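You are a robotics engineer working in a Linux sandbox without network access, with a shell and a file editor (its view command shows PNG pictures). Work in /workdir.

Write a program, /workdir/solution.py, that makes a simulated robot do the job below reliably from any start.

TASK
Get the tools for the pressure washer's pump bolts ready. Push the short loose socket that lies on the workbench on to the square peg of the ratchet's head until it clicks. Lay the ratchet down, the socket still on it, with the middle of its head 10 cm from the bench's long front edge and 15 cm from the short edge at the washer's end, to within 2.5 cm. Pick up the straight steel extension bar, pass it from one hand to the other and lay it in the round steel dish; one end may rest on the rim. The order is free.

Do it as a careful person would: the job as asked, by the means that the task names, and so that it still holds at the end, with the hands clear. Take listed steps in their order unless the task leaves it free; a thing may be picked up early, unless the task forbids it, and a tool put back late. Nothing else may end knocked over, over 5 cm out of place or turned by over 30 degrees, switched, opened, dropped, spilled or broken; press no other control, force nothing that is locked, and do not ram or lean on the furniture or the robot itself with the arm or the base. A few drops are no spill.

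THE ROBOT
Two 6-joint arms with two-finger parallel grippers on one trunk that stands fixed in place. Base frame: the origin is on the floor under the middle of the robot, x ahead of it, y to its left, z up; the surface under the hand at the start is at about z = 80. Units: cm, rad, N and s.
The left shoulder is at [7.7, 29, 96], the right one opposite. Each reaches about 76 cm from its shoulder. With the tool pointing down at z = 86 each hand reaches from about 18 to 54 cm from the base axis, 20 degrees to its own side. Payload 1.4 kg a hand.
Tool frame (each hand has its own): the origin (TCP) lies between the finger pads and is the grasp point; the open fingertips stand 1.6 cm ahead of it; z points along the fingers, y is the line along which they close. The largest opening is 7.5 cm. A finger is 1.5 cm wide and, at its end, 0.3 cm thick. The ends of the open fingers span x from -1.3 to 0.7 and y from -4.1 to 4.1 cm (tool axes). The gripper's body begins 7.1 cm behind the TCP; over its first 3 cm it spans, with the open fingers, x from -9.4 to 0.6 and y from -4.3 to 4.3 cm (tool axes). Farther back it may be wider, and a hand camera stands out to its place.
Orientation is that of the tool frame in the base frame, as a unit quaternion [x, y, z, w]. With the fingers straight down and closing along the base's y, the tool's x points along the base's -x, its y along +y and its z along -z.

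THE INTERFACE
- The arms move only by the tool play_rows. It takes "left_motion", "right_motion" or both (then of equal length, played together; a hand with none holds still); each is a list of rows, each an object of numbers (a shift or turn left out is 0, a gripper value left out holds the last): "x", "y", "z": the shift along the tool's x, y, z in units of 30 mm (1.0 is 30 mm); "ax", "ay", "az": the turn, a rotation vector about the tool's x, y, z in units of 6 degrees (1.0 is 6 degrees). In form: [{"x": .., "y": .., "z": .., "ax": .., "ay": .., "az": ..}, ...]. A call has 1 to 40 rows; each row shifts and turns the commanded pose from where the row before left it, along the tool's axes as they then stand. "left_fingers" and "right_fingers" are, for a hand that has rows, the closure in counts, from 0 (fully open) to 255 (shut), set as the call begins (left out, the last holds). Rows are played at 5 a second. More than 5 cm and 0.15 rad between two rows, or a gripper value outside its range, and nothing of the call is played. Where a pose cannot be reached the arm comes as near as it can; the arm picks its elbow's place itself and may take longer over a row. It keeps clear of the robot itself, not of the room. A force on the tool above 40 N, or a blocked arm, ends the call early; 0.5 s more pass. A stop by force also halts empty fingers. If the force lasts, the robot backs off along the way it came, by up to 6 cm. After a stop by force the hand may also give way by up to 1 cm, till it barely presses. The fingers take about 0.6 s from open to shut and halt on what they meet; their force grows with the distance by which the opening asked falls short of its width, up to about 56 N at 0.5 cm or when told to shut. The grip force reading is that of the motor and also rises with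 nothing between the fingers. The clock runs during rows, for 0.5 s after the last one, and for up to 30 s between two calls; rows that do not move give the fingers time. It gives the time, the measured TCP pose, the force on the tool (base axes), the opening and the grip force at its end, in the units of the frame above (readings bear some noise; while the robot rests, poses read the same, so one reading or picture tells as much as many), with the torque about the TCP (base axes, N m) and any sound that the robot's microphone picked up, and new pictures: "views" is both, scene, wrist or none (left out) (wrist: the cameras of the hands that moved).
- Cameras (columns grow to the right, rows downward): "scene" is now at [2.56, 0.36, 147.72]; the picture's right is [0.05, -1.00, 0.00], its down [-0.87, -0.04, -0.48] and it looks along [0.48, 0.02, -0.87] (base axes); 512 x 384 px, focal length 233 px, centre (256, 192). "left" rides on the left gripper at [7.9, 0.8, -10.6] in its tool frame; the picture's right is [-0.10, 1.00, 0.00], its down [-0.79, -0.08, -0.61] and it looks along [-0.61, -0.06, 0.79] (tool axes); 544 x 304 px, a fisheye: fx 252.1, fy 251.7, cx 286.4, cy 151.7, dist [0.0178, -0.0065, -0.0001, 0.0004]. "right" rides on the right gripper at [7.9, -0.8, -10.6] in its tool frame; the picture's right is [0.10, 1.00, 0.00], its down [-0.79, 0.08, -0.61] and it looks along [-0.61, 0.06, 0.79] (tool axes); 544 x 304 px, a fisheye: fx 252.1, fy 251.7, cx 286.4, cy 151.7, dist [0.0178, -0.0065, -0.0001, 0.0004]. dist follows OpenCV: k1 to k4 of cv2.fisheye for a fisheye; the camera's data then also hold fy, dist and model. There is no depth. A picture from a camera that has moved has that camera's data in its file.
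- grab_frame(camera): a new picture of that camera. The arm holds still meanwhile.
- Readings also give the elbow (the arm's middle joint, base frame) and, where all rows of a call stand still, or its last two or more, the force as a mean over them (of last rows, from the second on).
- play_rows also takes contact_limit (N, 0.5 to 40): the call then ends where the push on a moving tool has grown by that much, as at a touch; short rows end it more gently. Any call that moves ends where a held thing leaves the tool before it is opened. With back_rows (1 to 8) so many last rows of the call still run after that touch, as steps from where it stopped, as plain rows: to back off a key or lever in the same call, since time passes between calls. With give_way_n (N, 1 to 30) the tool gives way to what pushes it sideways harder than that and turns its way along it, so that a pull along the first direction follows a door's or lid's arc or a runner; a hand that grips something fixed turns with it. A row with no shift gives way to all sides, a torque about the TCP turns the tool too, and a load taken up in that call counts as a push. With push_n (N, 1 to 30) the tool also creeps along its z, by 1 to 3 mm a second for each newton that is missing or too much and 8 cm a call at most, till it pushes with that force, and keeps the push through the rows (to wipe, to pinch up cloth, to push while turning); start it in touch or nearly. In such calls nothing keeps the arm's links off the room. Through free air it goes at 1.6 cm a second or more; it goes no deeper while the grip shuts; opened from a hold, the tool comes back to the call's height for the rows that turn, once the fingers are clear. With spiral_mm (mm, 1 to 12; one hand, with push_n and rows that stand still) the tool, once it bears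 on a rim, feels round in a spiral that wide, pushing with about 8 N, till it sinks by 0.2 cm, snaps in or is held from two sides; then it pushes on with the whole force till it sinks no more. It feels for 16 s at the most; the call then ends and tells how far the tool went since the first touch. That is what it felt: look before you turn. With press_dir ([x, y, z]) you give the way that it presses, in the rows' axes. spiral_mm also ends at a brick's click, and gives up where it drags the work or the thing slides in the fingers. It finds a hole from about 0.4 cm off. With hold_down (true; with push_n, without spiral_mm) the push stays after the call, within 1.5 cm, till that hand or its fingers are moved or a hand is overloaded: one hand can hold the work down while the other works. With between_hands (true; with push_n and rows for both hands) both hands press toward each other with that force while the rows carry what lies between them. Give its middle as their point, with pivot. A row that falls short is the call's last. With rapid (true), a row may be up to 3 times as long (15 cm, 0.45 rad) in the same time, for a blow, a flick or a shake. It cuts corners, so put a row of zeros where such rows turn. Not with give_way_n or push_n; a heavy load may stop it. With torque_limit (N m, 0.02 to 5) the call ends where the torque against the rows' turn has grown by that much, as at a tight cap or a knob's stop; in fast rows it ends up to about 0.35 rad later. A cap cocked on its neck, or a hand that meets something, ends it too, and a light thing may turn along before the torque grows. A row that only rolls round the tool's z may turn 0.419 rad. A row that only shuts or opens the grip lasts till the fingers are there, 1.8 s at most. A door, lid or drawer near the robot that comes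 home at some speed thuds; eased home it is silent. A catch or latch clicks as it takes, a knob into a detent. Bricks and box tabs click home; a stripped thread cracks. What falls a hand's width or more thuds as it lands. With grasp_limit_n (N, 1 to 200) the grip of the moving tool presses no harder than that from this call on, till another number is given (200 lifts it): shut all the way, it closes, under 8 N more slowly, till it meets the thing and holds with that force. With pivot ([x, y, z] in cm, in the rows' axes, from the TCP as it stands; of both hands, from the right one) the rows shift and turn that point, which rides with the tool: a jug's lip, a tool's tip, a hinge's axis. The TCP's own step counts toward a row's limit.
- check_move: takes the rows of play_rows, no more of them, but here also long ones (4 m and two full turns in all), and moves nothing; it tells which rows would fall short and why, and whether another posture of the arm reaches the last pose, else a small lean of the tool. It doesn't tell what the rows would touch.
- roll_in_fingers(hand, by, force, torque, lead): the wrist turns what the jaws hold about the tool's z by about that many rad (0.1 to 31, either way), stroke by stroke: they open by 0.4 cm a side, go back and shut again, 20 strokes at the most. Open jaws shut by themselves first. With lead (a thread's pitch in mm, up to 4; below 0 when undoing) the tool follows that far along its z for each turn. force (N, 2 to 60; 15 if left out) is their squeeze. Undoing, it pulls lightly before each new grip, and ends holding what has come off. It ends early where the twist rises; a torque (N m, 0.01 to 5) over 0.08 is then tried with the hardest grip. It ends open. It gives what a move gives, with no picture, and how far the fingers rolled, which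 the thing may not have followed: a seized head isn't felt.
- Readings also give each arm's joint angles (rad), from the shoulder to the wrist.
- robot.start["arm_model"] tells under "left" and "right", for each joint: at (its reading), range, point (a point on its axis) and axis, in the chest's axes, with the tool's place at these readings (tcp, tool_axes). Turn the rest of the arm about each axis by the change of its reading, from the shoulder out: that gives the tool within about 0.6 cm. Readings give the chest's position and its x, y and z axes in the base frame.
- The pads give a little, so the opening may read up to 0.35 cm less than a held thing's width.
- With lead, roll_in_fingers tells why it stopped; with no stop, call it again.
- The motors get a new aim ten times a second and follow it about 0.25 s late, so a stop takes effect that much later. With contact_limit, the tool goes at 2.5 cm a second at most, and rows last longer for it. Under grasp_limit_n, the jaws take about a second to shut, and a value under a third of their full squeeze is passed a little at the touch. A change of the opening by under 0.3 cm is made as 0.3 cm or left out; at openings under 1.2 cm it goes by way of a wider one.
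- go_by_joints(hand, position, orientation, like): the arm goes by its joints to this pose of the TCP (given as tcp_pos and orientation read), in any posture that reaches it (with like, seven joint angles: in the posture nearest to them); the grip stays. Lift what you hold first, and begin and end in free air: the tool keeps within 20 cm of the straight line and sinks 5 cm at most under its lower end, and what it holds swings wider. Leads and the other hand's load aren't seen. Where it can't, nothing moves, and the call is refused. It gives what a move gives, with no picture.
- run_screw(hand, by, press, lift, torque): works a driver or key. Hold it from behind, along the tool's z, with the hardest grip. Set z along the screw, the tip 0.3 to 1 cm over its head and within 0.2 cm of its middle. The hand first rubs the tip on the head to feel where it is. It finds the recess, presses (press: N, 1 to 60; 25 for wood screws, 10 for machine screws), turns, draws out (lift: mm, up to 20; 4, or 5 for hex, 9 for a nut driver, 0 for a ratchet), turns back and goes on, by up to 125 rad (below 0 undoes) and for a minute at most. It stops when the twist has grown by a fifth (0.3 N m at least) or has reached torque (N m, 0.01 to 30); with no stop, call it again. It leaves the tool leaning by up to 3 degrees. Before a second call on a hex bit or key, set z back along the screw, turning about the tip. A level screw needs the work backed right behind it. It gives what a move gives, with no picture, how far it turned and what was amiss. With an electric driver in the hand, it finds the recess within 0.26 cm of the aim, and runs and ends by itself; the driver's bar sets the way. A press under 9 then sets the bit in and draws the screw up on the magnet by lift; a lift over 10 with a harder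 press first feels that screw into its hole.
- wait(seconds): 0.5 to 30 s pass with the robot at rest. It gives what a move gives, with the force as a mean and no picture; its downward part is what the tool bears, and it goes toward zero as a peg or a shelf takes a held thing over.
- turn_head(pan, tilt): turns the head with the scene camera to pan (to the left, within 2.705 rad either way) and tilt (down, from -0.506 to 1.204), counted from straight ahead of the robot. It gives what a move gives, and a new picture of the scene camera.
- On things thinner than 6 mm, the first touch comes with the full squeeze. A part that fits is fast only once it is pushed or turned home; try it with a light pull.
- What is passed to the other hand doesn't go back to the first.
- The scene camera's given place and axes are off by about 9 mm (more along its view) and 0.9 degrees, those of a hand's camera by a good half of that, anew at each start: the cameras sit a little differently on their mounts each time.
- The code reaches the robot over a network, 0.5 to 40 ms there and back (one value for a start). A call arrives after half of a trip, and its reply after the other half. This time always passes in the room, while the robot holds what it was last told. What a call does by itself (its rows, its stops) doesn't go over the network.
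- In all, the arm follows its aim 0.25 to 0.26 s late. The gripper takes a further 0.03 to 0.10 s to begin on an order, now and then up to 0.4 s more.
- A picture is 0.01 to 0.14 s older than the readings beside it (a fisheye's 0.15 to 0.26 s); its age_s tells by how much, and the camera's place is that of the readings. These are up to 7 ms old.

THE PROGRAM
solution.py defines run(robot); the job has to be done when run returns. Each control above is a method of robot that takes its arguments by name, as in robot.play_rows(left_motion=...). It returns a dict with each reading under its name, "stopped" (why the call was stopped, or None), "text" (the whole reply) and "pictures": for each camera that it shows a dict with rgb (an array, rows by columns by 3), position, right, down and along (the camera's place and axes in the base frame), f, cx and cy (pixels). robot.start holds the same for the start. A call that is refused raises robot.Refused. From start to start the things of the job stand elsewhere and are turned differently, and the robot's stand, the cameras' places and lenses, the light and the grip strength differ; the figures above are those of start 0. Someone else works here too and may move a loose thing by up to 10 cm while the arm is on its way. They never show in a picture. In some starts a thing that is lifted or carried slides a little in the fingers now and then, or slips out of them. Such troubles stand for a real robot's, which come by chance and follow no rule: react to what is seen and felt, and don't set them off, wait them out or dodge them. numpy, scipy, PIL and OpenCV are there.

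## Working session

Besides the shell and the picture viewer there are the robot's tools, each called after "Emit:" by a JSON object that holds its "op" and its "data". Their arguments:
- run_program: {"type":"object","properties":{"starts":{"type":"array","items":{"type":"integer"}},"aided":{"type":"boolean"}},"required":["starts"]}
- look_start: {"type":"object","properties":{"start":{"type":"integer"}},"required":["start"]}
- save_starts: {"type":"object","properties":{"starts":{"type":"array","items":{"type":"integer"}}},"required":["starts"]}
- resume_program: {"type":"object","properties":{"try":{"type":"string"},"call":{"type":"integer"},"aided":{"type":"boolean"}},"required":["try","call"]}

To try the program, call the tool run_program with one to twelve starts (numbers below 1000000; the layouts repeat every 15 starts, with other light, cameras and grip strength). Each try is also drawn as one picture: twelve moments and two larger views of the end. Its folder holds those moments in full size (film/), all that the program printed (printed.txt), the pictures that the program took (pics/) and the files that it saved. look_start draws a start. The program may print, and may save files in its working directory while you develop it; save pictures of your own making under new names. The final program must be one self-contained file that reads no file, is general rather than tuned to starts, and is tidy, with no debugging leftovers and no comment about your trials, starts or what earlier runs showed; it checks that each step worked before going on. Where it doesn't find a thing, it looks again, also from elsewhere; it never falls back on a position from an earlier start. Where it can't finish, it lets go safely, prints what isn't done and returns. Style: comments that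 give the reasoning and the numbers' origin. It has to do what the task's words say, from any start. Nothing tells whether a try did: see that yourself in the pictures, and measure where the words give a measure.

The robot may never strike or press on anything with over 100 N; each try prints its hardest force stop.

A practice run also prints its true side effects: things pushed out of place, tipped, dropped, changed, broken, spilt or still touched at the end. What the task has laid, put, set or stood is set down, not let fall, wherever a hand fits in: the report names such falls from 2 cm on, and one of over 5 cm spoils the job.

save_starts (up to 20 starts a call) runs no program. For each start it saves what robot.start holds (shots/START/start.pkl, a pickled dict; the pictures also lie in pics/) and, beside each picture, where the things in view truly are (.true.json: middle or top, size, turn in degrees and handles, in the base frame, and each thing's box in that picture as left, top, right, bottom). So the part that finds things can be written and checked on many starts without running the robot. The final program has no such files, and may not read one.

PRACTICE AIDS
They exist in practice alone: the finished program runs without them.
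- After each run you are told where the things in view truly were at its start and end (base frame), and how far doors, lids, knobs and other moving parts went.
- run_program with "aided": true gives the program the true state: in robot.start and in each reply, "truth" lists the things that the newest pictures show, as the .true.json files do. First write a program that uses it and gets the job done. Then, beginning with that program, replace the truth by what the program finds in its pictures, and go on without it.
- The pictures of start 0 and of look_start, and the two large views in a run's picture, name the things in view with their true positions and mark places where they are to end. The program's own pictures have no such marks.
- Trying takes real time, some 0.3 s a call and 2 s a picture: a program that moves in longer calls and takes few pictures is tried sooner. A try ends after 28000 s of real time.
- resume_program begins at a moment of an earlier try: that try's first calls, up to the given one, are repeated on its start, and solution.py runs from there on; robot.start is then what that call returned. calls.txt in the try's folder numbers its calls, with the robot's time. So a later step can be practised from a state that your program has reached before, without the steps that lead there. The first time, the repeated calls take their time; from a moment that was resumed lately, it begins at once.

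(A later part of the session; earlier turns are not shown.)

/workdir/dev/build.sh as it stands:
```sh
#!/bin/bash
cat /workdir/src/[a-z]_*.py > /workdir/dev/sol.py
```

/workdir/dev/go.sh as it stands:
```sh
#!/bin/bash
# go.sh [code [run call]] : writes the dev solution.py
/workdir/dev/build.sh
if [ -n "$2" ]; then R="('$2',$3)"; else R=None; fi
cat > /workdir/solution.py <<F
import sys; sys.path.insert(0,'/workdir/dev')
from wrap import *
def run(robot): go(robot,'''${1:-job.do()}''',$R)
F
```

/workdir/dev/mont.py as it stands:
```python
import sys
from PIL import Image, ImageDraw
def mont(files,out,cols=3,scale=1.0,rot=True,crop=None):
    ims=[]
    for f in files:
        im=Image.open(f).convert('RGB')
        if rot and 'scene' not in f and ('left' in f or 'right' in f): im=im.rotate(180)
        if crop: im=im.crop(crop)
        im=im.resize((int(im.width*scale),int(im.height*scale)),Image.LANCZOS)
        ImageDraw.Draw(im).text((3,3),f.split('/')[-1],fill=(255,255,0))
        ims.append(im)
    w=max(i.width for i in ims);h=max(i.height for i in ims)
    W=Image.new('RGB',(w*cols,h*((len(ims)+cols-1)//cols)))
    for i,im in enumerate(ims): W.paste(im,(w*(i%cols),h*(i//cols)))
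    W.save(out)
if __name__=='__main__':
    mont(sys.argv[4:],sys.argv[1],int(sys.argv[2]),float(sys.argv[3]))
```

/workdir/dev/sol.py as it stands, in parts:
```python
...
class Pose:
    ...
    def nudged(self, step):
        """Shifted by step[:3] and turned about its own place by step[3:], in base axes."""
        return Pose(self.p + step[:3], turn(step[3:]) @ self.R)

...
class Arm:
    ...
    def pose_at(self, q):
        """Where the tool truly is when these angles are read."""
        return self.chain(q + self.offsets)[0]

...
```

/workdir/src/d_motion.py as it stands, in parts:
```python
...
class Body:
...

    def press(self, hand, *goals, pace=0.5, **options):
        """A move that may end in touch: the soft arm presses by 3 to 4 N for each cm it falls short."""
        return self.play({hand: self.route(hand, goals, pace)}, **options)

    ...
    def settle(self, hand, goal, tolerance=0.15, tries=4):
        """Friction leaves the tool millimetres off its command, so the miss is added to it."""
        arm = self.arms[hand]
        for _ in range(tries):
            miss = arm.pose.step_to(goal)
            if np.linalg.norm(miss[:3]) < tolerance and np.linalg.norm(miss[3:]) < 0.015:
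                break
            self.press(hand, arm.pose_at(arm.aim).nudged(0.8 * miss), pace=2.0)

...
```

View /workdir/runs/055_start333331/film.png

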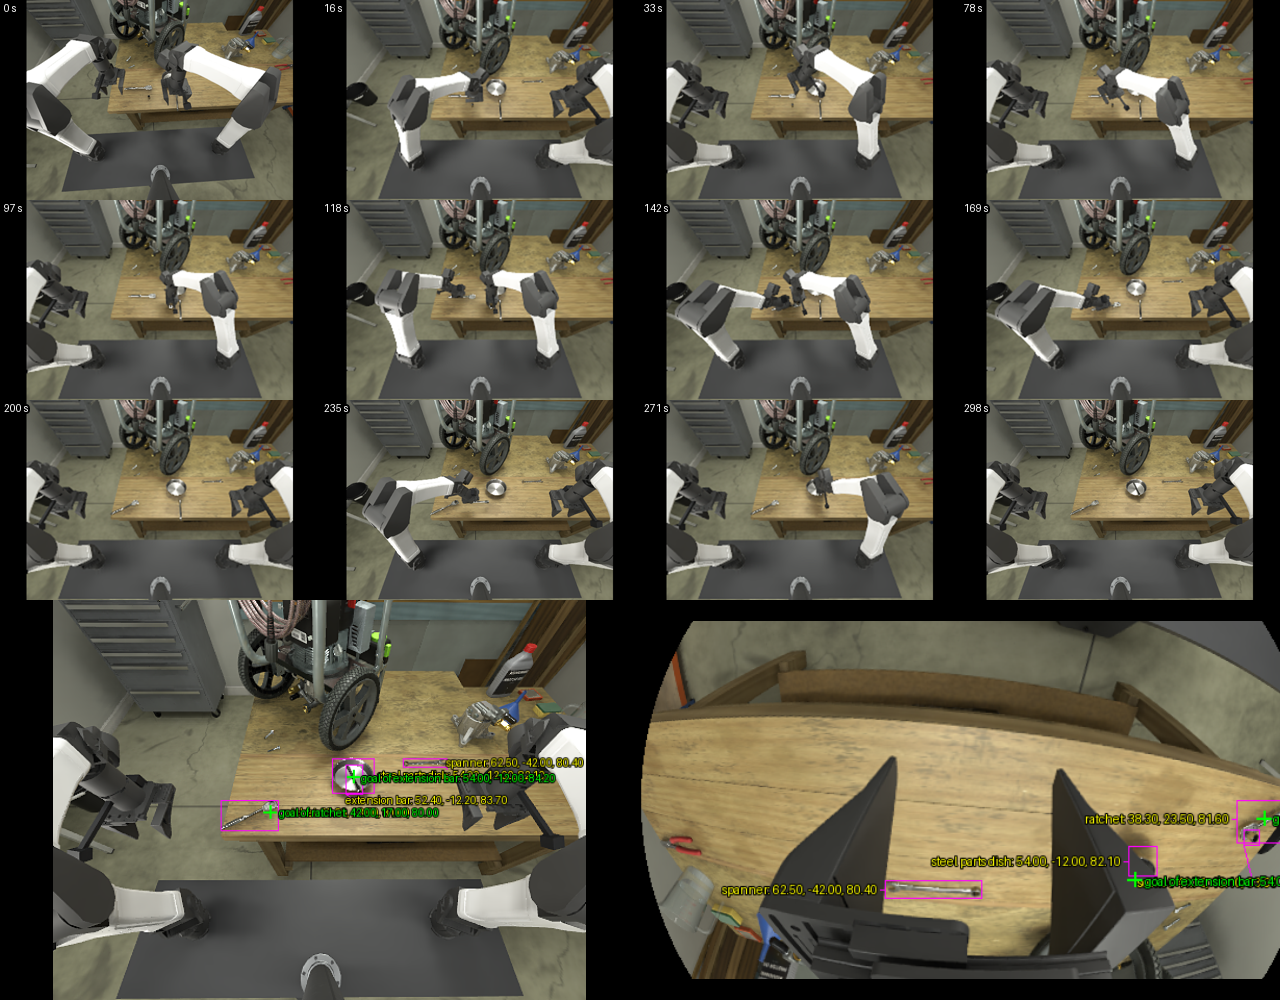

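```bash
cd /workdir && for d in runs/055_start333331 runs/046_start266101 runs/055_start822355; do echo $d; awk '{n=($4=="play_rows")?"":substr($4,1,1); if(NR>1) printf "%s%s:%.1f ", n,$1, $2-p; p=$2}' $d/calls.txt; echo; done; grep -l "stop" runs/0[345]*/dev.txt | head; grep -h "stop" runs/0[345]*/dev.txt | cut -c1-200 | head -20
```

```text
runs/055_start333331
t2:1.0 3:3.5 4:2.4 5:2.8 6:2.9 7:2.7 8:3.1 9:2.8 10:3.2 11:2.4 12:2.8 13:3.0 14:2.6 15:3.0 16:2.8 g17:28.4 18:5.5 c19:1.1 20:3.0 21:1.9 22:1.5 23:0.7 24:0.8 25:0.7 26:1.9 27:1.1 28:2.8 29:3.6 30:4.2 c31:4.7 32:4.2 33:2.1 34:1.6 35:1.1 36:1.9 37:1.5 38:1.1 39:0.7 40:0.7 41:3.4 42:0.7 43:1.9 44:1.6 45:1.5 46:0.7 47:3.1 48:3.4 49:4.5 50:1.1 51:2.6 52:2.0 53:1.1 54:3.6 55:3.5 56:4.5 57:1.9 58:2.0 59:1.1 60:4.2 61:1.6 62:1.1 63:1.1 64:1.0 65:3.9 66:0.7 67:0.7 68:0.8 69:1.7 70:1.3 71:1.7 72:2.4 73:1.1 74:3.9 75:7.3 g76:0.0 77:5.8 c78:6.1 79:2.8 80:2.0 81:1.5 82:0.9 83:0.8 84:0.7 85:0.7 86:1.3 87:1.9 88:1.8 89:1.1 90:0.7 91:7.3 g92:0.0 93:5.0 94:2.9 95:2.3 96:0.8 97:2.1 98:1.7 99:2.4 100:1.1 101:3.6 g102:0.0 103:1.1 104:5.8 c105:2.0 106:2.2 107:2.1 108:0.7 109:1.5 110:1.2 111:1.7 112:2.3 113:1.4 114:2.4 115:5.5 g116:0.0 117:3.2 118:7.4 
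runs/046_start266101
t2:1.1 3:3.8 4:2.3 5:2.8 6:3.0 7:2.6 8:3.3 9:2.8 10:3.1 11:2.4 12:2.9 13:3.0 14:2.7 15:3.2 16:2.8 g17:27.9 18:5.5 c19:1.3 20:2.9 21:2.1 22:1.5 23:0.8 24:0.7 25:1.9 26:1.1 27:2.1 28:3.5 29:4.2 c30:4.0 31:4.2 32:2.1 33:1.6 34:0.7 35:0.7 36:0.7 37:0.8 38:1.9 39:1.5 40:1.1 41:0.7 42:0.7 43:3.2 44:0.7 45:1.9 46:1.5 47:1.6 48:0.7 49:3.1 50:3.8 51:4.3 52:0.7 53:0.7 54:1.2 55:2.9 56:2.0 57:2.0 58:1.9 59:2.0 60:2.0 61:1.3 62:3.5 63:3.5 64:4.6 65:1.7 66:1.9 67:1.3 68:4.2 69:1.7 70:1.1 71:1.1 72:0.7 73:4.2 74:0.7 75:0.7 76:1.7 77:1.4 78:2.5 79:2.2 80:1.3 81:3.9 82:6.6 g83:0.0 84:5.8 c85:5.7 86:2.8 87:2.3 88:1.5 89:1.1 90:0.8 91:0.7 92:0.7 93:1.3 94:2.0 95:1.9 96:1.1 97:0.8 98:7.4 g99:0.0 100:4.7 101:2.8 102:2.3 103:0.8 104:2.1 105:1.7 106:2.1 107:1.2 108:3.5 g109:0.0 110:1.2 111:5.3 c112:1.6 113:2.1 114:2.0 115:0.7 116:1.5 117:1.2 118:1.7 119:2.1 120:1.4 121:2.4 122:5.4 g123:0.0 124:3.1 125:6.4 
runs/055_start822355
t2:1.3 3:3.4 4:2.4 5:2.8 6:3.0 7:2.6 8:3.2 9:2.8 10:3.2 11:2.4 12:2.7 13:3.1 14:2.6 15:3.2 16:2.7 g17:28.8 18:5.5 c19:1.4 20:2.8 21:2.1 22:1.5 23:1.1 24:0.7 25:2.0 26:1.1 27:2.5 28:3.6 29:3.8 c30:4.7 31:4.1 32:2.2 33:1.5 34:0.7 35:2.0 36:1.4 37:1.1 38:0.8 39:2.9 40:0.7 41:1.9 42:1.6 43:1.5 44:0.7 45:3.0 46:3.4 47:5.6 48:0.7 49:1.1 50:2.6 51:1.9 52:2.0 53:2.0 54:1.9 55:2.0 56:2.0 57:1.9 58:2.0 59:2.0 60:1.9 61:2.0 62:2.0 63:1.1 64:3.5 65:3.6 66:4.5 67:1.7 68:2.2 69:1.3 70:4.4 71:1.6 72:1.1 73:1.2 74:0.7 75:3.9 76:0.7 77:0.8 78:1.7 79:1.3 80:1.7 81:2.3 82:1.3 83:3.8 84:6.4 g85:0.0 86:5.8 c87:6.0 88:3.0 89:2.4 90:1.5 91:0.7 92:0.7 93:0.7 94:0.7 95:1.4 96:1.9 97:1.9 98:1.1 99:7.3 g100:0.0 101:5.1 102:2.5 103:2.3 104:0.8 105:1.9 106:1.7 107:2.4 108:1.2 109:3.3 g110:0.0 111:1.2 112:6.0 c113:1.7 114:2.2 115:1.9 116:0.8 117:1.5 118:1.3 119:1.7 120:2.2 121:1.3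 122:2.4 123:5.5 g124:0.0 125:3.0 126:7.4 
runs/030_start110/dev.txt
0 60 [ 19.22 -23.13  78.88] {'stopped': None, 'text': "left hand would fall short: row 2 (row 2: the arm would meet the robot's body; short by 7.4 cm and 0.0 rad; no clear posture reaches the last pos
10 50 [ 19.56 -20.66  81.35] {'stopped': None, 'text': "left hand would fall short: row 2 (row 2: the arm would meet the robot's body; short by 4.6 cm and 0.0 rad; no clear posture reaches the last po
10 60 [ 19.44 -20.64  78.88] {'stopped': None, 'text': "left hand would fall short: row 2 (row 2: the arm would meet the robot's body; short by 7.5 cm and 0.0 rad; no clear posture reaches the last po
20 50 [ 20.2  -18.26  81.35] {'stopped': None, 'text': "left hand would fall short: row 2 (row 2: the arm would meet the robot's body; short by 4.5 cm and 0.0 rad; no clear posture reaches the last po
20 60 [ 20.09 -18.22  78.88] {'stopped': None, 'text': "left hand would fall short: row 2 (row 2: the arm would meet the robot's body; short by 7.3 cm and 0.0 rad; no clear posture reaches the last po
0 70 [ 19.53 -23.13  76.41] {'stopped': None, 'text': "left hand would fall short: row 1, 2 (row 1: the arm would meet the robot's body; short by 4.3 cm and 0.105 rad; another posture of the arm reach
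```

```bash
cd /workdir && cat > solution.py <<'E'
def run(robot):
    s=robot.start
    print(s['stopped'], [l for l in s['text'].split('\n') if 'force' in l or 'heard' in l or 'stop' in l])
E
```

```text
(no output)
```

Emit:
{"op": "resume_program", "data": {"try": "055_start333331", "call": 55}}

```text
start 333331: the program ran to its end; ended at 156 s after 0 calls; force stops 0; side effects: ratchet is still touched; socket is still touched; picture: runs/056_start333331/film.png
truly, at the start (base frame, cm): ratchet middle [47.8, 12.6, 81.6], turned -90.0 degrees; workbench top [73.2, -42.3, 80.0], turned -90.0 degrees; extension bar middle [36.9, -13.8, 80.7], turned -91.0 degrees; steel parts dish middle [54.0, -12.0, 82.1], turned -90.0 degrees; socket middle [40.0, 5.0, 81.3], turned -90.0 degrees; pump bolt middle [69.5, 18.8, 80.6], turned -138.0 degrees
truly, at the end (base frame, cm): ratchet middle [38.9, 9.2, 81.6], turned -78.0 degrees; workbench top [73.2, -42.3, 80.0], turned -90.0 degrees; extension bar middle [36.9, -13.8, 80.7], turned -91.0 degrees; steel parts dish middle [54.0, -12.0, 82.1], turned -90.0 degrees; socket middle [40.2, 1.2, 83.4], turned -77.0 degrees; pump bolt middle [69.5, 18.8, 80.6], turned -138.0 degrees; right washer wheel middle [73.5, -11.3, 95.3], turned to 0.0 degrees (shut 0.0, open 360.0)
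truly, parts that move: right washer wheel turns from 0 (shut) to 360 (open) degrees: 0 at the start, 0 to 0 on the way, 0 at the end; old pump inlet nut turns from 0 (shut) to 360 (open) degrees: -0 at the start, -0 to -0 on the way, -0 at the end; right engine lug slides from 0 (shut) to 0 (open) mm: 0 at the start, 0 to 0 on the way, 0 at the end
None ['left_contact_force: [-1.0, 0.8, 5.7]', 'left_mean force: [-0.63, 1.29, 5.03]', 'left_grip_force: 56.2', 'right_contact_force: [-11.0, -8.1, 18.8]', 'right_mean force: [-10.05, -7.44, 16.92]', 'right_grip_force: 55.7', 'heard: snap']
```

Emit:
{"op": "resume_program", "data": {"try": "055_start333331", "call": 57}}

```text
start 333331: the program ran to its end; ended at 162 s after 0 calls; force stops 0; side effects: ratchet is still touched; picture: runs/057_start333331/film.png
truly, at the start (base frame, cm): ratchet middle [47.8, 12.6, 81.6], turned -90.0 degrees; workbench top [73.2, -42.3, 80.0], turned -90.0 degrees; extension bar middle [36.9, -13.8, 80.7], turned -91.0 degrees; steel parts dish middle [54.0, -12.0, 82.1], turned -90.0 degrees; socket middle [40.0, 5.0, 81.3], turned -90.0 degrees; pump bolt middle [69.5, 18.8, 80.6], turned -138.0 degrees
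truly, at the end (base frame, cm): ratchet middle [38.9, 9.2, 81.6], turned -78.0 degrees; workbench top [73.2, -42.3, 80.0], turned -90.0 degrees; extension bar middle [36.9, -13.8, 80.7], turned -91.0 degrees; steel parts dish middle [54.0, -12.0, 82.1], turned -90.0 degrees; socket middle [40.3, 1.2, 83.4], turned -78.0 degrees; right washer wheel middle [73.5, -11.3, 95.3], turned to 0.0 degrees (shut 0.0, open 360.0)
truly, parts that move: right washer wheel turns from 0 (shut) to 360 (open) degrees: 0 at the start, 0 to 0 on the way, 0 at the end
None ['left_contact_force: [-1.4, 1.0, 6.1]', 'left_mean force: [-1.12, 1.7, 6.23]', 'left_grip_force: 56.2', 'right_contact_force: [-1.3, -1.3, 1.4]', 'right_mean force: [0.24, 0.06, 2.73]', 'right_grip_force: 0.1']
```

```bash
cd /workdir && cp old/final_v2.py solution.py
```

```text
(no output)
```

```bash
cd /workdir && cat > solution.py <<'E'
def run(robot):
    s=robot.start
    print(s['stopped'], [l for l in s['text'].split('\n') if 'force' in l or 'heard' in l or 'stop' in l])
E
head -3 runs/055_start333331/calls.txt runs/046_start266101/calls.txt runs/055_start822355/calls.txt; cat runs/057_start333331/calls.txt | tail -3; ls runs/055_start333331/film
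```

```text
==> runs/055_start333331/calls.txt <==
1 3.2 s play_rows
2 4.2 s turn_head
3 7.7 s play_rows

==> runs/046_start266101/calls.txt <==
1 3.2 s play_rows
2 4.3 s turn_head
3 8.1 s play_rows

==> runs/055_start822355/calls.txt <==
1 3.2 s play_rows
2 4.5 s turn_head
3 7.9 s play_rows
55 155.7 s play_rows
56 160.2 s play_rows
57 162.1 s play_rows
00_0s.png
01_16s.png
02_33s.png
03_78s.png
04_97s.png
05_118s.png
06_142s.png
07_169s.png
08_200s.png
09_235s.png
10_271s.png
11_298s.png
```

Emit:
{"op": "resume_program", "data": {"try": "055_start333331", "call": 118}}

```text
start 333331: the program ran to its end; ended at 298 s after 0 calls; force stops 1, the hardest at 40 N; side effects: none; picture: runs/058_start333331/film.png
truly, at the start (base frame, cm): ratchet middle [47.8, 12.6, 81.6], turned -90.0 degrees; workbench top [73.2, -42.3, 80.0], turned -90.0 degrees; extension bar middle [36.9, -13.8, 80.7], turned -91.0 degrees; steel parts dish middle [54.0, -12.0, 82.1], turned -90.0 degrees; socket middle [40.0, 5.0, 81.3], turned -90.0 degrees; pump bolt middle [69.5, 18.8, 80.6], turned -138.0 degrees
truly, at the end (base frame, cm): ratchet middle [38.3, 23.5, 81.6], turned -61.0 degrees; workbench top [73.2, -42.3, 80.0], turned -90.0 degrees; extension bar middle [52.4, -12.2, 83.7], turned 121.0 degrees; steel parts dish middle [54.0, -12.0, 82.1], turned -90.0 degrees; socket middle [41.7, 16.1, 83.3], turned -61.0 degrees; spanner middle [62.5, -42.0, 80.4], turned -86.0 degrees
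truly, parts that move: right washer wheel turns from 0 (shut) to 360 (open) degrees: 0 at the start, 0 to 0 on the way, 0 at the end; right engine lug slides from 0 (shut) to 0 (open) mm: 0 at the start, 0 to 0 on the way, 0 at the end; old pump inlet nut turns from 0 (shut) to 360 (open) degrees: -0 at the start, -0 to -0 on the way, -0 at the end; oil filler neck slides from 0 (shut) to 0 (open) mm: -0 at the start, -0 to -0 on the way, -0 at the end
None ['left_contact_force: [0.3, -1.8, -0.4]', 'left_grip_force: 0.1', 'right_contact_force: [1.3, -0.4, 0.7]', 'right_grip_force: 0.1', 'stops so far: 1, the hardest at 40 N']
```

```bash
cd /workdir && cp old/final_v2.py solution.py
```

```text
(no output)
```

```bash
cd /workdir && cat > solution.py <<'E'
def run(robot):
    s=robot.start
    print(s['stopped'], [l for l in s['text'].split('\n') if 'force' in l or 'heard' in l or 'stop' in l or 'tcp' in l])
E
```

```text
(no output)
```

Emit:
{"op": "resume_program", "data": {"try": "055_start333331", "call": 82}}

```text
start 333331: the program ran to its end; ended at 219 s after 0 calls; force stops 1, the hardest at 40 N; side effects: none; picture: runs/059_start333331/film.png
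truly, at the start (base frame, cm): ratchet middle [47.8, 12.6, 81.6], turned -90.0 degrees; workbench top [73.2, -42.3, 80.0], turned -90.0 degrees; extension bar middle [36.9, -13.8, 80.7], turned -91.0 degrees; steel parts dish middle [54.0, -12.0, 82.1], turned -90.0 degrees; socket middle [40.0, 5.0, 81.3], turned -90.0 degrees; pump bolt middle [69.5, 18.8, 80.6], turned -138.0 degrees
truly, at the end (base frame, cm): ratchet middle [38.3, 23.5, 81.6], turned -61.0 degrees; workbench top [73.2, -42.3, 80.0], turned -90.0 degrees; extension bar middle [36.9, -13.8, 80.7], turned -91.0 degrees; steel parts dish middle [54.0, -12.0, 82.1], turned -90.0 degrees; socket middle [41.7, 16.1, 83.3], turned -61.0 degrees; spanner middle [62.5, -42.0, 80.4], turned -86.0 degrees; right washer wheel middle [73.5, -11.3, 95.3], turned to 0.0 degrees (shut 0.0, open 360.0)
truly, parts that move: right washer wheel turns from 0 (shut) to 360 (open) degrees: 0 at the start, 0 to 0 on the way, 0 at the end
stopped in row 1 (left hand): the force on the tool passed its limit at 40 N (the readings are from after the stop); the commanded pose is now the measured one ['left_tcp_pos: [32.82, -13.53, 82.07]', 'left_contact_force: [0.4, -2.3, 2.3]', 'left_grip_force: 0.1', 'right_tcp_pos: [24.35, -39.51, 99.7]', 'right_contact_force: [-0.9, 0.0, 0.2]', 'right_grip_force: 0.1', 'stops so far: 1, the hardest at 40 N', 'stopped in row 1 (left hand): the force on the tool passed its limit at 40 N (the readings are from after the stop); the commanded pose is now the measured one']
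```

```bash
cd /workdir && cp old/final_v2.py solution.py
```

```text
(no output)
```

```bash
cd /workdir && python - <<'E'
def rep(f,a,b):
    s=open(f).read(); assert s.count(a)==1,(f,a,s.count(a)); open(f,'w').write(s.replace(a,b))
rep('src/d_motion.py','''    def press(self, hand, *goals, pace=0.5, **options):
        """A move that may end in touch: the soft arm presses by 3 to 4 N for each cm it falls short."""
''','''    def press(self, hand, *goals, pace=0.3, **options):
        """A move that may end in touch, so at 1.5 cm a second, to touch without a knock.
        The soft arm presses by 3 to 4 N for each cm that it falls short."""
''')
rep('src/d_motion.py','''arm.pose_at(arm.aim).nudged(0.8 * miss), pace=2.0)''','''arm.pose_at(arm.aim).nudged(0.8 * miss))''')
E
grep -n "\.press(" src/*.py | cut -c1-170; dev/go.sh; python -c "
import random; random.seed(8)
print([random.randrange(1000,60000)*15+m for m in (0,1,2,3,4,5,6,7,8,9,10,11)])
"
```

```text
src/d_motion.py:113:        self.press(hand, *goals, pace=pace, **options)
src/d_motion.py:128:            self.press(hand, arm.pose_at(arm.aim).nudged(0.8 * miss))
src/e_handling.py:236:            body.press(hand, arm.pose_at(arm.aim).shifted(-bearing * UP))
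src/e_handling.py:260:        self.body.press(hand, goal, pace=1.0)
src/e_handling.py:300:            self.body.press(hand, arm.pose_at(arm.aim).shifted(aside - drop * UP))
src/f_job.py:159:            body.press("right", *wiggle, pace=0.8, **pressing)
src/f_job.py:170:        body.press("right", arm.pose.shifted(-1.0 * up))
src/f_job.py:182:        body.press("right", *[self.twisted(arm.pose.shifted(rise * up), by)
[237855, 379126, 384002, 139188, 204844, 707855, 58041, 98737, 149528, 258249, 812515, 512771]
```

Emit:
{"op": "run_program", "data": {"starts": [237855,379126,384002,139188,204844,707855,58041,98737,149528,258249,812515,512771]}}

```text
start 237855: the program ran to its end; ended at 334 s after 138 calls; force stops 0; side effects: none; picture: runs/060_start237855/film.png
truly, at the start (base frame, cm): ratchet middle [46.1, 7.4, 81.6], turned -90.0 degrees; workbench top [68.2, -47.4, 80.0], turned -90.0 degrees; extension bar middle [31.8, -18.8, 80.7], turned -91.0 degrees; steel parts dish middle [49.0, -17.0, 82.1], turned -90.0 degrees; socket middle [35.0, 0.0, 81.3], turned -90.0 degrees; right washer wheel middle [68.5, -16.4, 95.3], turned to 0.0 degrees (shut 0.0, open 360.0); pump bolt middle [64.5, 13.8, 80.6], turned -138.0 degrees
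truly, at the end (base frame, cm): ratchet middle [33.5, 18.2, 81.6], turned -61.0 degrees; workbench top [68.2, -47.4, 80.0], turned -90.0 degrees; extension bar middle [47.1, -16.9, 83.7], turned 121.0 degrees; steel parts dish middle [49.0, -17.0, 82.1], turned -90.0 degrees; socket middle [36.9, 10.8, 83.3], turned -61.0 degrees; spanner middle [57.5, -47.0, 80.4], turned -86.0 degrees
truly, parts that move: right washer wheel turns from 0 (shut) to 360 (open) degrees: 0 at the start, 0 to 0 on the way, 0 at the end; old pump inlet nut turns from 0 (shut) to 360 (open) degrees: -0 at the start, -0 to -0 on the way, -0 at the end; right engine lug slides from 0 (shut) to 0 (open) mm: 0 at the start, 0 to 0 on the way, 0 at the end; oil filler neck slides from 0 (shut) to 0 (open) mm: -0 at the start, -0 to -0 on the way, -0 at the end

start 379126: the program ran to its end; ended at 333 s after 121 calls; force stops 0; side effects: none; picture: runs/060_start379126/film.png
truly, at the start (base frame, cm): ratchet middle [47.8, 12.6, 81.6], turned -90.0 degrees; workbench top [73.2, -42.3, 80.0], turned -90.0 degrees; extension bar middle [36.9, -13.8, 80.7], turned -91.0 degrees; steel parts dish middle [54.0, -12.0, 82.1], turned -90.0 degrees; socket middle [40.0, 5.0, 81.3], turned -90.0 degrees; pump bolt middle [69.5, 18.8, 80.6], turned -138.0 degrees; right washer wheel middle [73.5, -11.3, 95.3], turned to 0.0 degrees (shut 0.0, open 360.0)
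truly, at the end (base frame, cm): ratchet middle [38.6, 23.7, 81.6], turned -61.0 degrees; workbench top [73.2, -42.3, 80.0], turned -90.0 degrees; extension bar middle [52.1, -12.2, 83.7], turned 123.0 degrees; steel parts dish middle [54.0, -12.0, 82.1], turned -90.0 degrees; socket middle [42.0, 16.4, 83.3], turned -60.0 degrees; spanner middle [62.5, -42.0, 80.4], turned -86.0 degrees
truly, parts that move: right washer wheel turns from 0 (shut) to 360 (open) degrees: 0 at the start, 0 to 0 on the way, 0 at the end; old pump inlet nut turns from 0 (shut) to 360 (open) degrees: -0 at the start, -0 to -0 on the way, -0 at the end; right engine lug slides from 0 (shut) to 0 (open) mm: 0 at the start, 0 to 0 on the way, 0 at the end

start 384002: the program ran to its end; ended at 337 s after 127 calls; force stops 0; side effects: none; picture: runs/060_start384002/film.png
truly, at the start (base frame, cm): ratchet middle [48.3, 4.9, 81.6], turned -90.0 degrees; workbench top [73.2, -47.4, 80.0], turned -90.0 degrees; extension bar middle [36.8, -18.8, 80.7], turned -91.0 degrees; steel parts dish middle [54.0, -17.0, 82.1], turned -90.0 degrees; socket middle [40.0, 0.0, 81.3], turned -90.0 degrees; pump bolt middle [69.5, 13.8, 80.6], turned -138.0 degrees
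truly, at the end (base frame, cm): ratchet middle [38.4, 18.4, 81.6], turned -62.0 degrees; workbench top [73.2, -47.4, 80.0], turned -90.0 degrees; extension bar middle [52.4, -17.0, 83.7], turned 120.0 degrees; steel parts dish middle [54.0, -17.0, 82.1], turned -90.0 degrees; socket middle [41.7, 11.0, 83.3], turned -62.0 degrees; spanner middle [62.5, -47.0, 80.4], turned -86.0 degrees
truly, parts that move: right washer wheel turns from 0 (shut) to 360 (open) degrees: 0 at the start, 0 to 0 on the way, 0 at the end; old pump inlet nut turns from 0 (shut) to 360 (open) degrees: -0 at the start, -0 to -0 on the way, -0 at the end; right engine lug slides from 0 (shut) to 0 (open) mm: 0 at the start, 0 to 0 on the way, 0 at the end

start 139188: the program ran to its end; ended at 345 s after 124 calls; force stops 0; side effects: none; picture: runs/060_start139188/film.png
truly, at the start (base frame, cm): ratchet middle [52.5, -0.6, 81.6], turned -90.0 degrees; workbench top [78.2, -52.4, 80.0], turned -90.0 degrees; extension bar middle [41.8, -23.8, 80.7], turned -91.0 degrees; steel parts dish middle [59.0, -22.0, 82.1], turned -90.0 degrees; socket middle [45.0, -5.0, 81.3], turned -90.0 degrees
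truly, at the end (base frame, cm): ratchet middle [43.3, 13.8, 81.6], turned -62.0 degrees; workbench top [78.2, -52.4, 80.0], turned -90.0 degrees; extension bar middle [57.2, -22.1, 83.8], turned 137.0 degrees; steel parts dish middle [59.0, -22.0, 82.1], turned -90.0 degrees; socket middle [46.5, 6.3, 83.3], turned -62.0 degrees
truly, parts that move: right washer wheel turns from 0 (shut) to 360 (open) degrees: 0 at the start, 0 to 0 on the way, 0 at the end; old pump inlet nut turns from 0 (shut) to 360 (open) degrees: -0 at the start, -0 to -0 on the way, -0 at the end; right engine lug slides from 0 (shut) to 0 (open) mm: 0 at the start, 0 to 0 on the way, 0 at the end

start 204844: the program ran to its end; ended at 332 s after 121 calls; force stops 0; side effects: none; picture: runs/060_start204844/film.png
truly, at the start (base frame, cm): ratchet middle [52.2, 7.4, 81.6], turned -90.0 degrees; workbench top [73.2, -47.4, 80.0], turned -90.0 degrees; extension bar middle [36.8, -18.8, 80.7], turned -91.0 degrees; steel parts dish middle [54.0, -17.0, 82.1], turned -90.0 degrees; socket middle [40.0, 0.0, 81.3], turned -90.0 degrees; right washer wheel middle [73.5, -16.4, 95.3], turned to 0.0 degrees (shut 0.0, open 360.0)
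truly, at the end (base frame, cm): ratchet middle [38.2, 18.4, 81.6], turned -61.0 degrees; workbench top [73.2, -47.4, 80.0], turned -90.0 degrees; extension bar middle [51.9, -16.9, 83.6], turned -173.0 degrees; steel parts dish middle [54.0, -17.0, 82.1], turned -90.0 degrees; socket middle [41.6, 11.1, 83.3], turned -61.0 degrees; spanner middle [62.5, -47.0, 80.4], turned -86.0 degrees
truly, parts that move: right washer wheel turns from 0 (shut) to 360 (open) degrees: 0 at the start, 0 to 0 on the way, 0 at the end; old pump inlet nut turns from 0 (shut) to 360 (open) degrees: -0 at the start, -0 to -0 on the way, -0 at the end; right engine lug slides from 0 (shut) to 0 (open) mm: 0 at the start, 0 to 0 on the way, 0 at the end; oil filler neck slides from 0 (shut) to 0 (open) mm: -0 at the start, -0 to -0 on the way, -0 at the end

start 707855: the program ran to its end; ended at 330 s after 127 calls; force stops 0; side effects: none; picture: runs/060_start707855/film.png
truly, at the start (base frame, cm): ratchet middle [46.3, 4.4, 81.6], turned -90.0 degrees; workbench top [73.2, -52.4, 80.0], turned -90.0 degrees; extension bar middle [36.8, -23.8, 80.7], turned -91.0 degrees; steel parts dish middle [54.0, -22.0, 82.1], turned -90.0 degrees; socket middle [40.0, -5.0, 81.3], turned -90.0 degrees
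truly, at the end (base frame, cm): ratchet middle [38.3, 13.3, 81.6], turned -60.0 degrees; workbench top [73.2, -52.4, 80.0], turned -90.0 degrees; extension bar middle [52.1, -22.1, 83.7], turned 116.0 degrees; steel parts dish middle [54.0, -22.0, 82.1], turned -90.0 degrees; socket middle [41.7, 6.0, 83.3], turned -60.0 degrees
truly, parts that move: right washer wheel turns from 0 (shut) to 360 (open) degrees: 0 at the start, 0 to 0 on the way, 0 at the end; old pump inlet nut turns from 0 (shut) to 360 (open) degrees: -0 at the start, -0 to -0 on the way, -0 at the end; right engine lug slides from 0 (shut) to 0 (open) mm: 0 at the start, 0 to 0 on the way, 0 at the end

start 58041: the program ran to its end; ended at 322 s after 115 calls; force stops 0; side effects: none; picture: runs/060_start58041/film.png
truly, at the start (base frame, cm): ratchet middle [44.9, 9.5, 81.6], turned -90.0 degrees; workbench top [68.2, -42.4, 80.0], turned -90.0 degrees; extension bar middle [31.8, -13.8, 80.7], turned -91.0 degrees; steel parts dish middle [49.0, -12.0, 82.1], turned -90.0 degrees; socket middle [35.0, 5.0, 81.3], turned -90.0 degrees; pump bolt middle [64.5, 18.8, 80.6], turned -138.0 degrees; right washer wheel middle [68.5, -11.4, 95.3], turned to 0.0 degrees (shut 0.0, open 360.0); hose coupler middle [74.3, 14.6, 116.9], turned -135.0 degrees; pump bolt middle [73.2, 21.8, 80.6], turned 30.0 degrees
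truly, at the end (base frame, cm): ratchet middle [33.8, 23.5, 81.6], turned -61.0 degrees; workbench top [68.2, -42.4, 80.0], turned -90.0 degrees; extension bar middle [47.2, -12.1, 83.7], turned 122.0 degrees; steel parts dish middle [49.0, -12.0, 82.1], turned -90.0 degrees; socket middle [37.2, 16.2, 83.3], turned -60.0 degrees; spanner middle [57.5, -42.0, 80.4], turned -86.0 degrees
truly, parts that move: right washer wheel turns from 0 (shut) to 360 (open) degrees: 0 at the start, 0 to 0 on the way, 0 at the end; old pump inlet nut turns from 0 (shut) to 360 (open) degrees: -0 at the start, -0 to -0 on the way, -0 at the end; right engine lug slides from 0 (shut) to 0 (open) mm: 0 at the start, 0 to 0 on the way, 0 at the end; oil filler neck slides from 0 (shut) to 0 (open) mm: -0 at the start, -0 to -0 on the way, -0 at the end

start 98737: the program ran to its end; ended at 343 s after 122 calls; force stops 0; side effects: none; picture: runs/060_start98737/film.png
truly, at the start (base frame, cm): ratchet middle [55.9, 6.1, 81.6], turned -90.0 degrees; workbench top [78.2, -47.4, 80.0], turned -90.0 degrees; extension bar middle [41.8, -18.8, 80.7], turned -91.0 degrees; steel parts dish middle [59.0, -17.0, 82.1], turned -90.0 degrees; socket middle [45.0, 0.0, 81.3], turned -90.0 degrees
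truly, at the end (base frame, cm): ratchet middle [43.5, 18.5, 81.6], turned -61.0 degrees; workbench top [78.2, -47.4, 80.0], turned -90.0 degrees; extension bar middle [57.5, -17.2, 83.7], turned 116.0 degrees; steel parts dish middle [59.0, -17.0, 82.1], turned -90.0 degrees; socket middle [47.3, 11.4, 83.5], turned -63.0 degrees
truly, parts that move: right washer wheel turns from 0 (shut) to 360 (open) degrees: 0 at the start, 0 to 0 on the way, 0 at the end; right engine lug slides from 0 (shut) to 0 (open) mm: 0 at the start, 0 to 0 on the way, 0 at the end; old pump inlet nut turns from 0 (shut) to 360 (open) degrees: -0 at the start, -0 to -0 on the way, -0 at the end; ratchet reverse lever turns from -25 (shut) to 25 (open) degrees: -24.7 at the start, -24.7 to -24.7 on the way, -24.7 at the end; oil filler neck slides from 0 (shut) to 0 (open) mm: -0 at the start, -0 to -0 on the way, -0 at the end

start 149528: the program ran to its end; ended at 335 s after 123 calls; force stops 0; side effects: none; picture: runs/060_start149528/film.png
truly, at the start (base frame, cm): ratchet middle [45.1, 4.1, 81.6], turned -90.0 degrees; workbench top [73.2, -47.4, 80.0], turned -90.0 degrees; extension bar middle [36.8, -18.8, 80.7], turned -91.0 degrees; steel parts dish middle [54.0, -17.0, 82.1], turned -90.0 degrees; socket middle [40.0, 0.0, 81.3], turned -90.0 degrees; right washer wheel middle [73.5, -16.4, 95.3], turned to 0.0 degrees (shut 0.0, open 360.0)
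truly, at the end (base frame, cm): ratchet middle [38.5, 18.5, 81.6], turned -62.0 degrees; workbench top [73.2, -47.4, 80.0], turned -90.0 degrees; extension bar middle [52.6, -17.2, 83.7], turned 117.0 degrees; steel parts dish middle [54.0, -17.0, 82.1], turned -90.0 degrees; socket middle [41.8, 11.1, 83.3], turned -62.0 degrees; spanner middle [62.5, -47.0, 80.4], turned -86.0 degrees
truly, parts that move: right washer wheel turns from 0 (shut) to 360 (open) degrees: 0 at the start, 0 to 0 on the way, 0 at the end; right engine lug slides from 0 (shut) to 0 (open) mm: 0 at the start, 0 to 0 on the way, 0 at the end; old pump inlet nut turns from 0 (shut) to 360 (open) degrees: -0 at the start, -0 to -0 on the way, -0 at the end; oil filler neck slides from 0 (shut) to 0 (open) mm: -0 at the start, -0 to -0 on the way, -0 at the end

start 258249: the program ran to its end; ended at 333 s after 123 calls; force stops 0; side effects: none; picture: runs/060_start258249/film.png
truly, at the start (base frame, cm): ratchet middle [53.0, 2.3, 81.6], turned -90.0 degrees; workbench top [73.2, -52.4, 80.0], turned -90.0 degrees; extension bar middle [36.8, -23.8, 80.7], turned -91.0 degrees; steel parts dish middle [54.0, -22.0, 82.1], turned -90.0 degrees; socket middle [40.0, -5.0, 81.3], turned -90.0 degrees; right washer wheel middle [73.5, -21.4, 95.3], turned to 0.0 degrees (shut 0.0, open 360.0)
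truly, at the end (base frame, cm): ratchet middle [38.5, 13.4, 81.6], turned -62.0 degrees; workbench top [73.2, -52.4, 80.0], turned -90.0 degrees; extension bar middle [52.7, -21.9, 83.7], turned 116.0 degrees; steel parts dish middle [54.0, -22.0, 82.1], turned -90.0 degrees; socket middle [41.8, 6.0, 83.3], turned -61.0 degrees; spanner middle [62.5, -52.0, 80.4], turned -86.0 degrees
truly, parts that move: right washer wheel turns from 0 (shut) to 360 (open) degrees: 0 at the start, 0 to 0 on the way, 0 at the end; old pump inlet nut turns from 0 (shut) to 360 (open) degrees: -0 at the start, -0 to -0 on the way, -0 at the end; right engine lug slides from 0 (shut) to 0 (open) mm: 0 at the start, 0 to 0 on the way, 0 at the end

start 812515: the program ran to its end; ended at 333 s after 121 calls; force stops 0; side effects: none; picture: runs/060_start812515/film.png
truly, at the start (base frame, cm): ratchet middle [45.2, 14.8, 81.6], turned -90.0 degrees; workbench top [73.2, -42.3, 80.0], turned -90.0 degrees; extension bar middle [36.9, -13.8, 80.7], turned -91.0 degrees; steel parts dish middle [54.0, -12.0, 82.1], turned -90.0 degrees; socket middle [40.0, 5.0, 81.3], turned -90.0 degrees; pump bolt middle [69.5, 18.8, 80.6], turned -138.0 degrees
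truly, at the end (base frame, cm): ratchet middle [38.3, 23.5, 81.6], turned -61.0 degrees; workbench top [73.2, -42.3, 80.0], turned -90.0 degrees; extension bar middle [52.9, -12.1, 83.7], turned 118.0 degrees; steel parts dish middle [54.0, -12.0, 82.1], turned -90.0 degrees; socket middle [41.7, 16.1, 83.3], turned -61.0 degrees; spanner middle [62.5, -42.0, 80.4], turned -86.0 degrees
truly, parts that move: right washer wheel turns from 0 (shut) to 360 (open) degrees: 0 at the start, 0 to 0 on the way, 0 at the end; old pump inlet nut turns from 0 (shut) to 360 (open) degrees: -0 at the start, -0 to -0 on the way, -0 at the end

start 512771: the program ran to its end; ended at 328 s after 121 calls; force stops 0; side effects: none; picture: runs/060_start512771/film.png
truly, at the start (base frame, cm): ratchet middle [43.5, 3.9, 81.6], turned -90.0 degrees; workbench top [73.2, -47.4, 80.0], turned -90.0 degrees; extension bar middle [36.8, -18.8, 80.7], turned -91.0 degrees; steel parts dish middle [54.0, -17.0, 82.1], turned -90.0 degrees; socket middle [40.0, 0.0, 81.3], turned -90.0 degrees; right washer wheel middle [73.5, -16.4, 95.3], turned to 0.0 degrees (shut 0.0, open 360.0)
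truly, at the end (base frame, cm): ratchet middle [38.1, 18.4, 81.6], turned -62.0 degrees; workbench top [73.2, -47.4, 80.0], turned -90.0 degrees; extension bar middle [52.6, -16.9, 83.7], turned 119.0 degrees; steel parts dish middle [54.0, -17.0, 82.1], turned -90.0 degrees; socket middle [41.3, 11.0, 83.3], turned -62.0 degrees; spanner middle [62.5, -47.0, 80.4], turned -86.0 degrees
truly, parts that move: right washer wheel turns from 0 (shut) to 360 (open) degrees: 0 at the start, 0 to 0 on the way, 0 at the end; old pump inlet nut turns from 0 (shut) to 360 (open) degrees: -0 at the start, -0 to -0 on the way, -0 at the end
```

```bash
cd /workdir; for d in runs/060_*; do echo "$d heads $(grep -c '>>> find_head' $d/dev.txt) slides $(grep -c ' slide \[' $d/dev.txt) snap $(grep -c snap $d/dev.txt) | $(grep -h 'heard\|stopped' $d/dev.txt | grep -v snap | tr '\n' ' ') $(grep -h 'Setback\|done' $d/dev.txt | tr '\n' ' ') $(grep -h 'in dish' $d/dev.txt | cut -c1-20) $(grep -h grasped $d/dev.txt | sed 's/#[0-9]* grasped//; s/ \[\]//' | tr '\n' ' ')"; done; echo; for d in runs/054_*; do echo "$(grep -h grasped $d/dev.txt | sed 's/#[0-9]* grasped//; s/ \[\]//' | tr '\n' ' ')"; done
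```

```text
runs/060_start139188 heads 1 slides 6 snap 1 |  The job is done.  #120 in dish 0.48 []  1.87 [ 0.04 -0.02 -0.11]  1.15 [ 0.09 -0.08  0.12]  1.12 [ 0.12 -0.45  0.44] 
runs/060_start149528 heads 1 slides 3 snap 1 |  The job is done.  #119 in dish 0.52 []  1.86 [0.09 0.05 0.11]  1.15 [ 0.09 -0.06 -0.04]  1.08 [ 0.14 -0.24  0.17] 
runs/060_start204844 heads 1 slides 4 snap 1 |  The job is done.  #117 in dish 0.65 []  1.89 [-0.04 -0.01 -0.1 ]  1.15 [ 0.11 -0.01  0.07]  1.07 [ 0.14 -0.49  0.25] 
runs/060_start237855 heads 1 slides 4 snap 1 |  The job is done.  #134 in dish 0.62 []  1.86 [ 0.01 -0.02 -0.28]  1.15 [-0.02  0.01  0.04]  1.08 [ 0.07 -0.38  0.15] 
runs/060_start258249 heads 1 slides 3 snap 1 |  The job is done.  #119 in dish 0.51 []  1.89 [ 0.06  0.06 -0.08]  1.15 [ 0.11  0.   -0.01]  1.15 [ 0.1  -0.41  0.33] 
runs/060_start379126 heads 1 slides 6 snap 1 |  The job is done.  #117 in dish 0.47 []  1.88 [ 0.02 -0.06 -0.06]  1.15 [ 0.11 -0.11  0.1 ]  1.09 [ 0.19 -0.39  0.17] 
runs/060_start384002 heads 1 slides 5 snap 1 |  The job is done.  #123 in dish 0.49 []  1.87 [-0.09  0.05 -0.14]  1.17 [ 0.01 -0.05 -0.15]  1.09 [ 0.18 -0.3   0.25] 
runs/060_start512771 heads 1 slides 5 snap 1 |  The job is done.  #117 in dish 0.41 []  1.85 [-0.06  0.1   0.03]  1.15 [ 0.15 -0.04  0.08]  1.07 [ 0.22 -0.09  0.14] 
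runs/060_start58041 heads 1 slides 2 snap 1 |  The job is done.  #111 in dish 0.63 []  1.86 [ 0.06 -0.01 -0.01]  1.17 [-0.02  0.07  0.04]  1.1 [ 0.11 -0.04  0.03] 
runs/060_start707855 heads 1 slides 4 snap 1 |  The job is done.  #123 in dish 0.49 []  1.87 [-0.04  0.01  0.08]  1.16 [ 0.05 -0.01  0.02]  1.12 [ 0.1  -0.62  0.29] 
runs/060_start812515 heads 1 slides 5 snap 1 |  The job is done.  #117 in dish 0.57 []  1.87 [-0.05  0.01 -0.02]  1.15 [ 0.06  0.04 -0.04]  1.1 [ 0.17 -0.26  0.25] 
runs/060_start98737 heads 1 slides 3 snap 1 |  The job is done.  #118 in dish 0.44 []  1.87 [-0.06 -0.04 -0.03]  1.15 [0.08 0.01 0.01]  1.1 [ 0.11 -0.17  0.24] 

 1.87 [-0.05  0.04  0.01]  1.15 [ 0.01 -0.02 -0.  ]  1.09 [ 0.12 -0.46  0.27] 
 1.87 [ 0.1   0.09 -0.04]  1.16 [-0.03 -0.03 -0.04]  1.1 [ 0.07 -0.15  0.06] 
 1.87 [ 0.02  0.02 -0.03]  1.16 [ 0.1  -0.1   0.13]  1.12 [ 0.2  -0.35  0.53] 
 1.87 [0.12 0.01 0.11]  1.15 [ 0.11 -0.04 -0.05]  1.12 [ 0.13 -0.21  0.28] 
 1.86 [-0.03 -0.04 -0.09]  1.16 [ 0.02 -0.12 -0.1 ]  1.1 [ 0.2  -0.4   0.26] 
 1.86 [ 0.1  -0.02  0.29]  1.16 [ 0.16 -0.02  0.07]  1.1 [ 0.14 -0.48  0.38] 
 1.88 [ 0.11 -0.08  0.  ]  1.15 [ 0.09 -0.01  0.2 ]  1.09 [ 0.13 -0.12  0.18] 
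 1.88 [-0.07  0.01 -0.15]  1.15 [ 0.13 -0.12  0.09]  1.09 [ 0.14 -0.39  0.36] 
 1.86 [ 0.1   0.12 -0.03]  1.15 [ 0.07 -0.07  0.06]  1.11 [ 0.09 -0.07  0.13] 
 1.85 [-0.08 -0.08 -0.34]  1.15 [ 0.01  0.04 -0.01]  1.08 [ 0.03 -0.1   0.08] 
 1.87 [ 0.01  0.08 -0.16]  1.16 [ 0.02 -0.04  0.13]  1.09 [ 0.26 -0.56  0.26] 
 1.87 [0.13 0.04 0.01]  1.16 [ 0.07 -0.06  0.17]  1.09 [ 0.22 -0.19  0.37] 
```

```bash
cd /workdir && grep -n "push\|snap\|laid\|set down left" runs/060_start98737/dev.txt | cut -c1-160; ls runs/060_start98737/pics | grep left.png | tail -5; ls runs/060_start139188/pics | grep left.png | tail -5; python - <<'E'
import sys,glob; sys.path.insert(0,'dev')
from mont import mont
f=[sorted(glob.glob(f'runs/060_start{s}/pics/*_left.png'))[k] for s in (98737,139188) for k in (-4,-1)]
mont(f,'pics/m1.png',cols=2,scale=2.0,crop=(110,60,430,290))
E
```

```text
25:#46 set down left [ 1.06 -0.64 -0.06] [ 2.  -0.3  5.4]
33:#58 push 10 0 0.65 [-8.  -4.6 11.2] []
34:#59 push 20 0 1.08 [-10.1  -6.1  19.2] []
35:   [#60 play_rows] heard: snap
36:#60 push 15 5 1.87 [-6.8 -2.7 17.1] []
37:#61 push 1 0 1.71 [-0.7  1.2  4.8] []
40:#74 set down left [ 0.35 -0.06  0.14] [0.4 0.1 1. ]
42:#78 laid [-0.7   0.14 -0.  ] []
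77:#121 laid [-0.87  0.11 -0.  ] []
043_left.png
101_left.png
105_left.png
108_left.png
150_left.png
044_left.png
103_left.png
107_left.png
110_left.png
152_left.png
```

View /workdir/pics/m1.png

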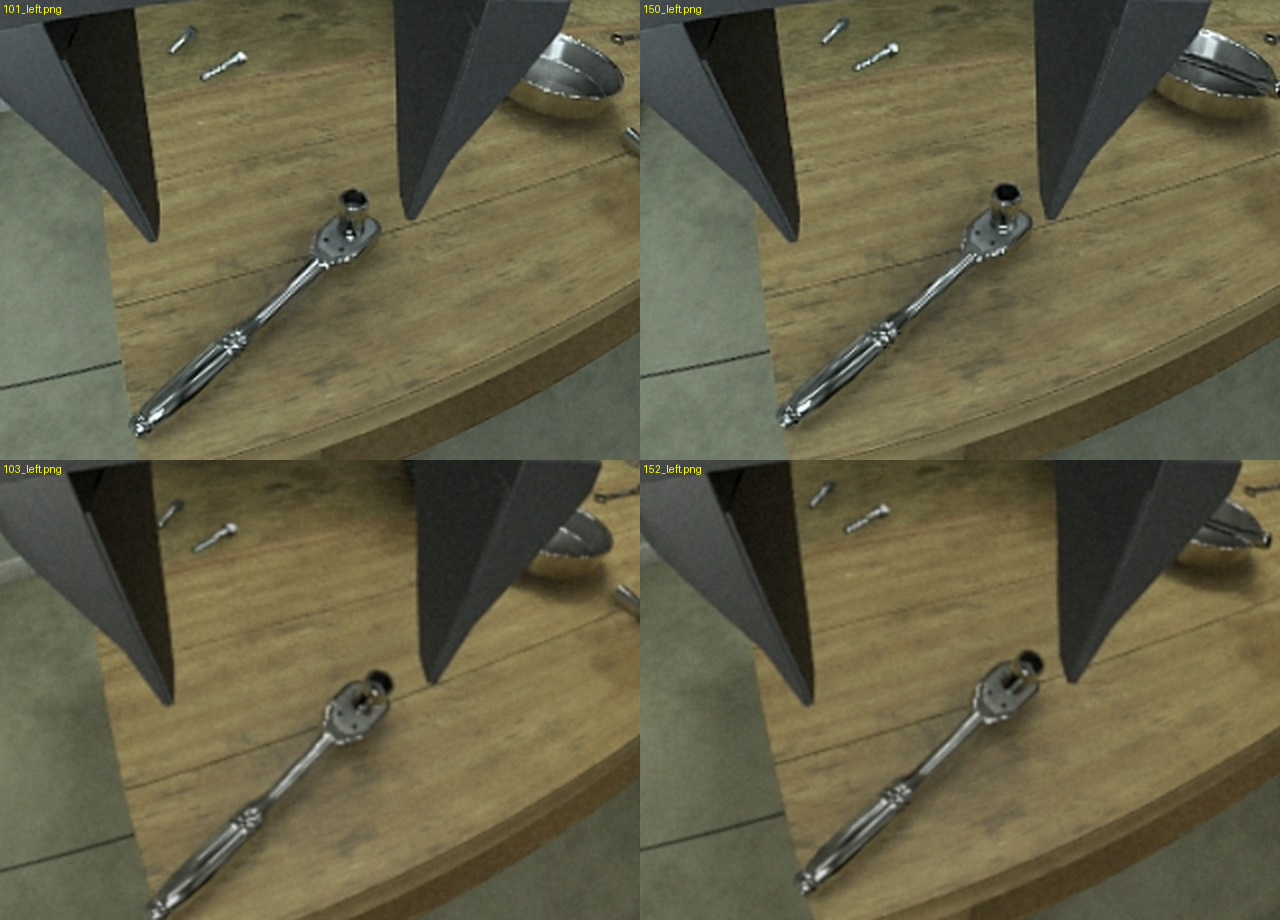

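```bash
cd /workdir && python dev/final.py /workdir/solution.py && cp solution.py old/final_v3.py && diff old/final_v2.py solution.py; python -c "
import random; random.seed(9)
print([random.randrange(1000,60000)*15+m for m in (12,13,14,0,1,3,4,6,7,9,10,11)])
"
```

```text
unused def run
1868 lines; over 110: []
985,986c985,987
<     def press(self, hand, *goals, pace=0.5, **options):
<         """A move that may end in touch: the soft arm presses by 3 to 4 N for each cm it falls short."""
---
>     def press(self, hand, *goals, pace=0.3, **options):
>         """A move that may end in touch, so at 1.5 cm a second, to touch without a knock.
>         The soft arm presses by 3 to 4 N for each cm that it falls short."""
1006c1007
<             self.press(hand, arm.pose_at(arm.aim).nudged(0.8 * miss), pace=2.0)
---
>             self.press(hand, arm.pose_at(arm.aim).nudged(0.8 * miss))
[470157, 617818, 381989, 277590, 151186, 197988, 866854, 680166, 21322, 347589, 509260, 470861]
```

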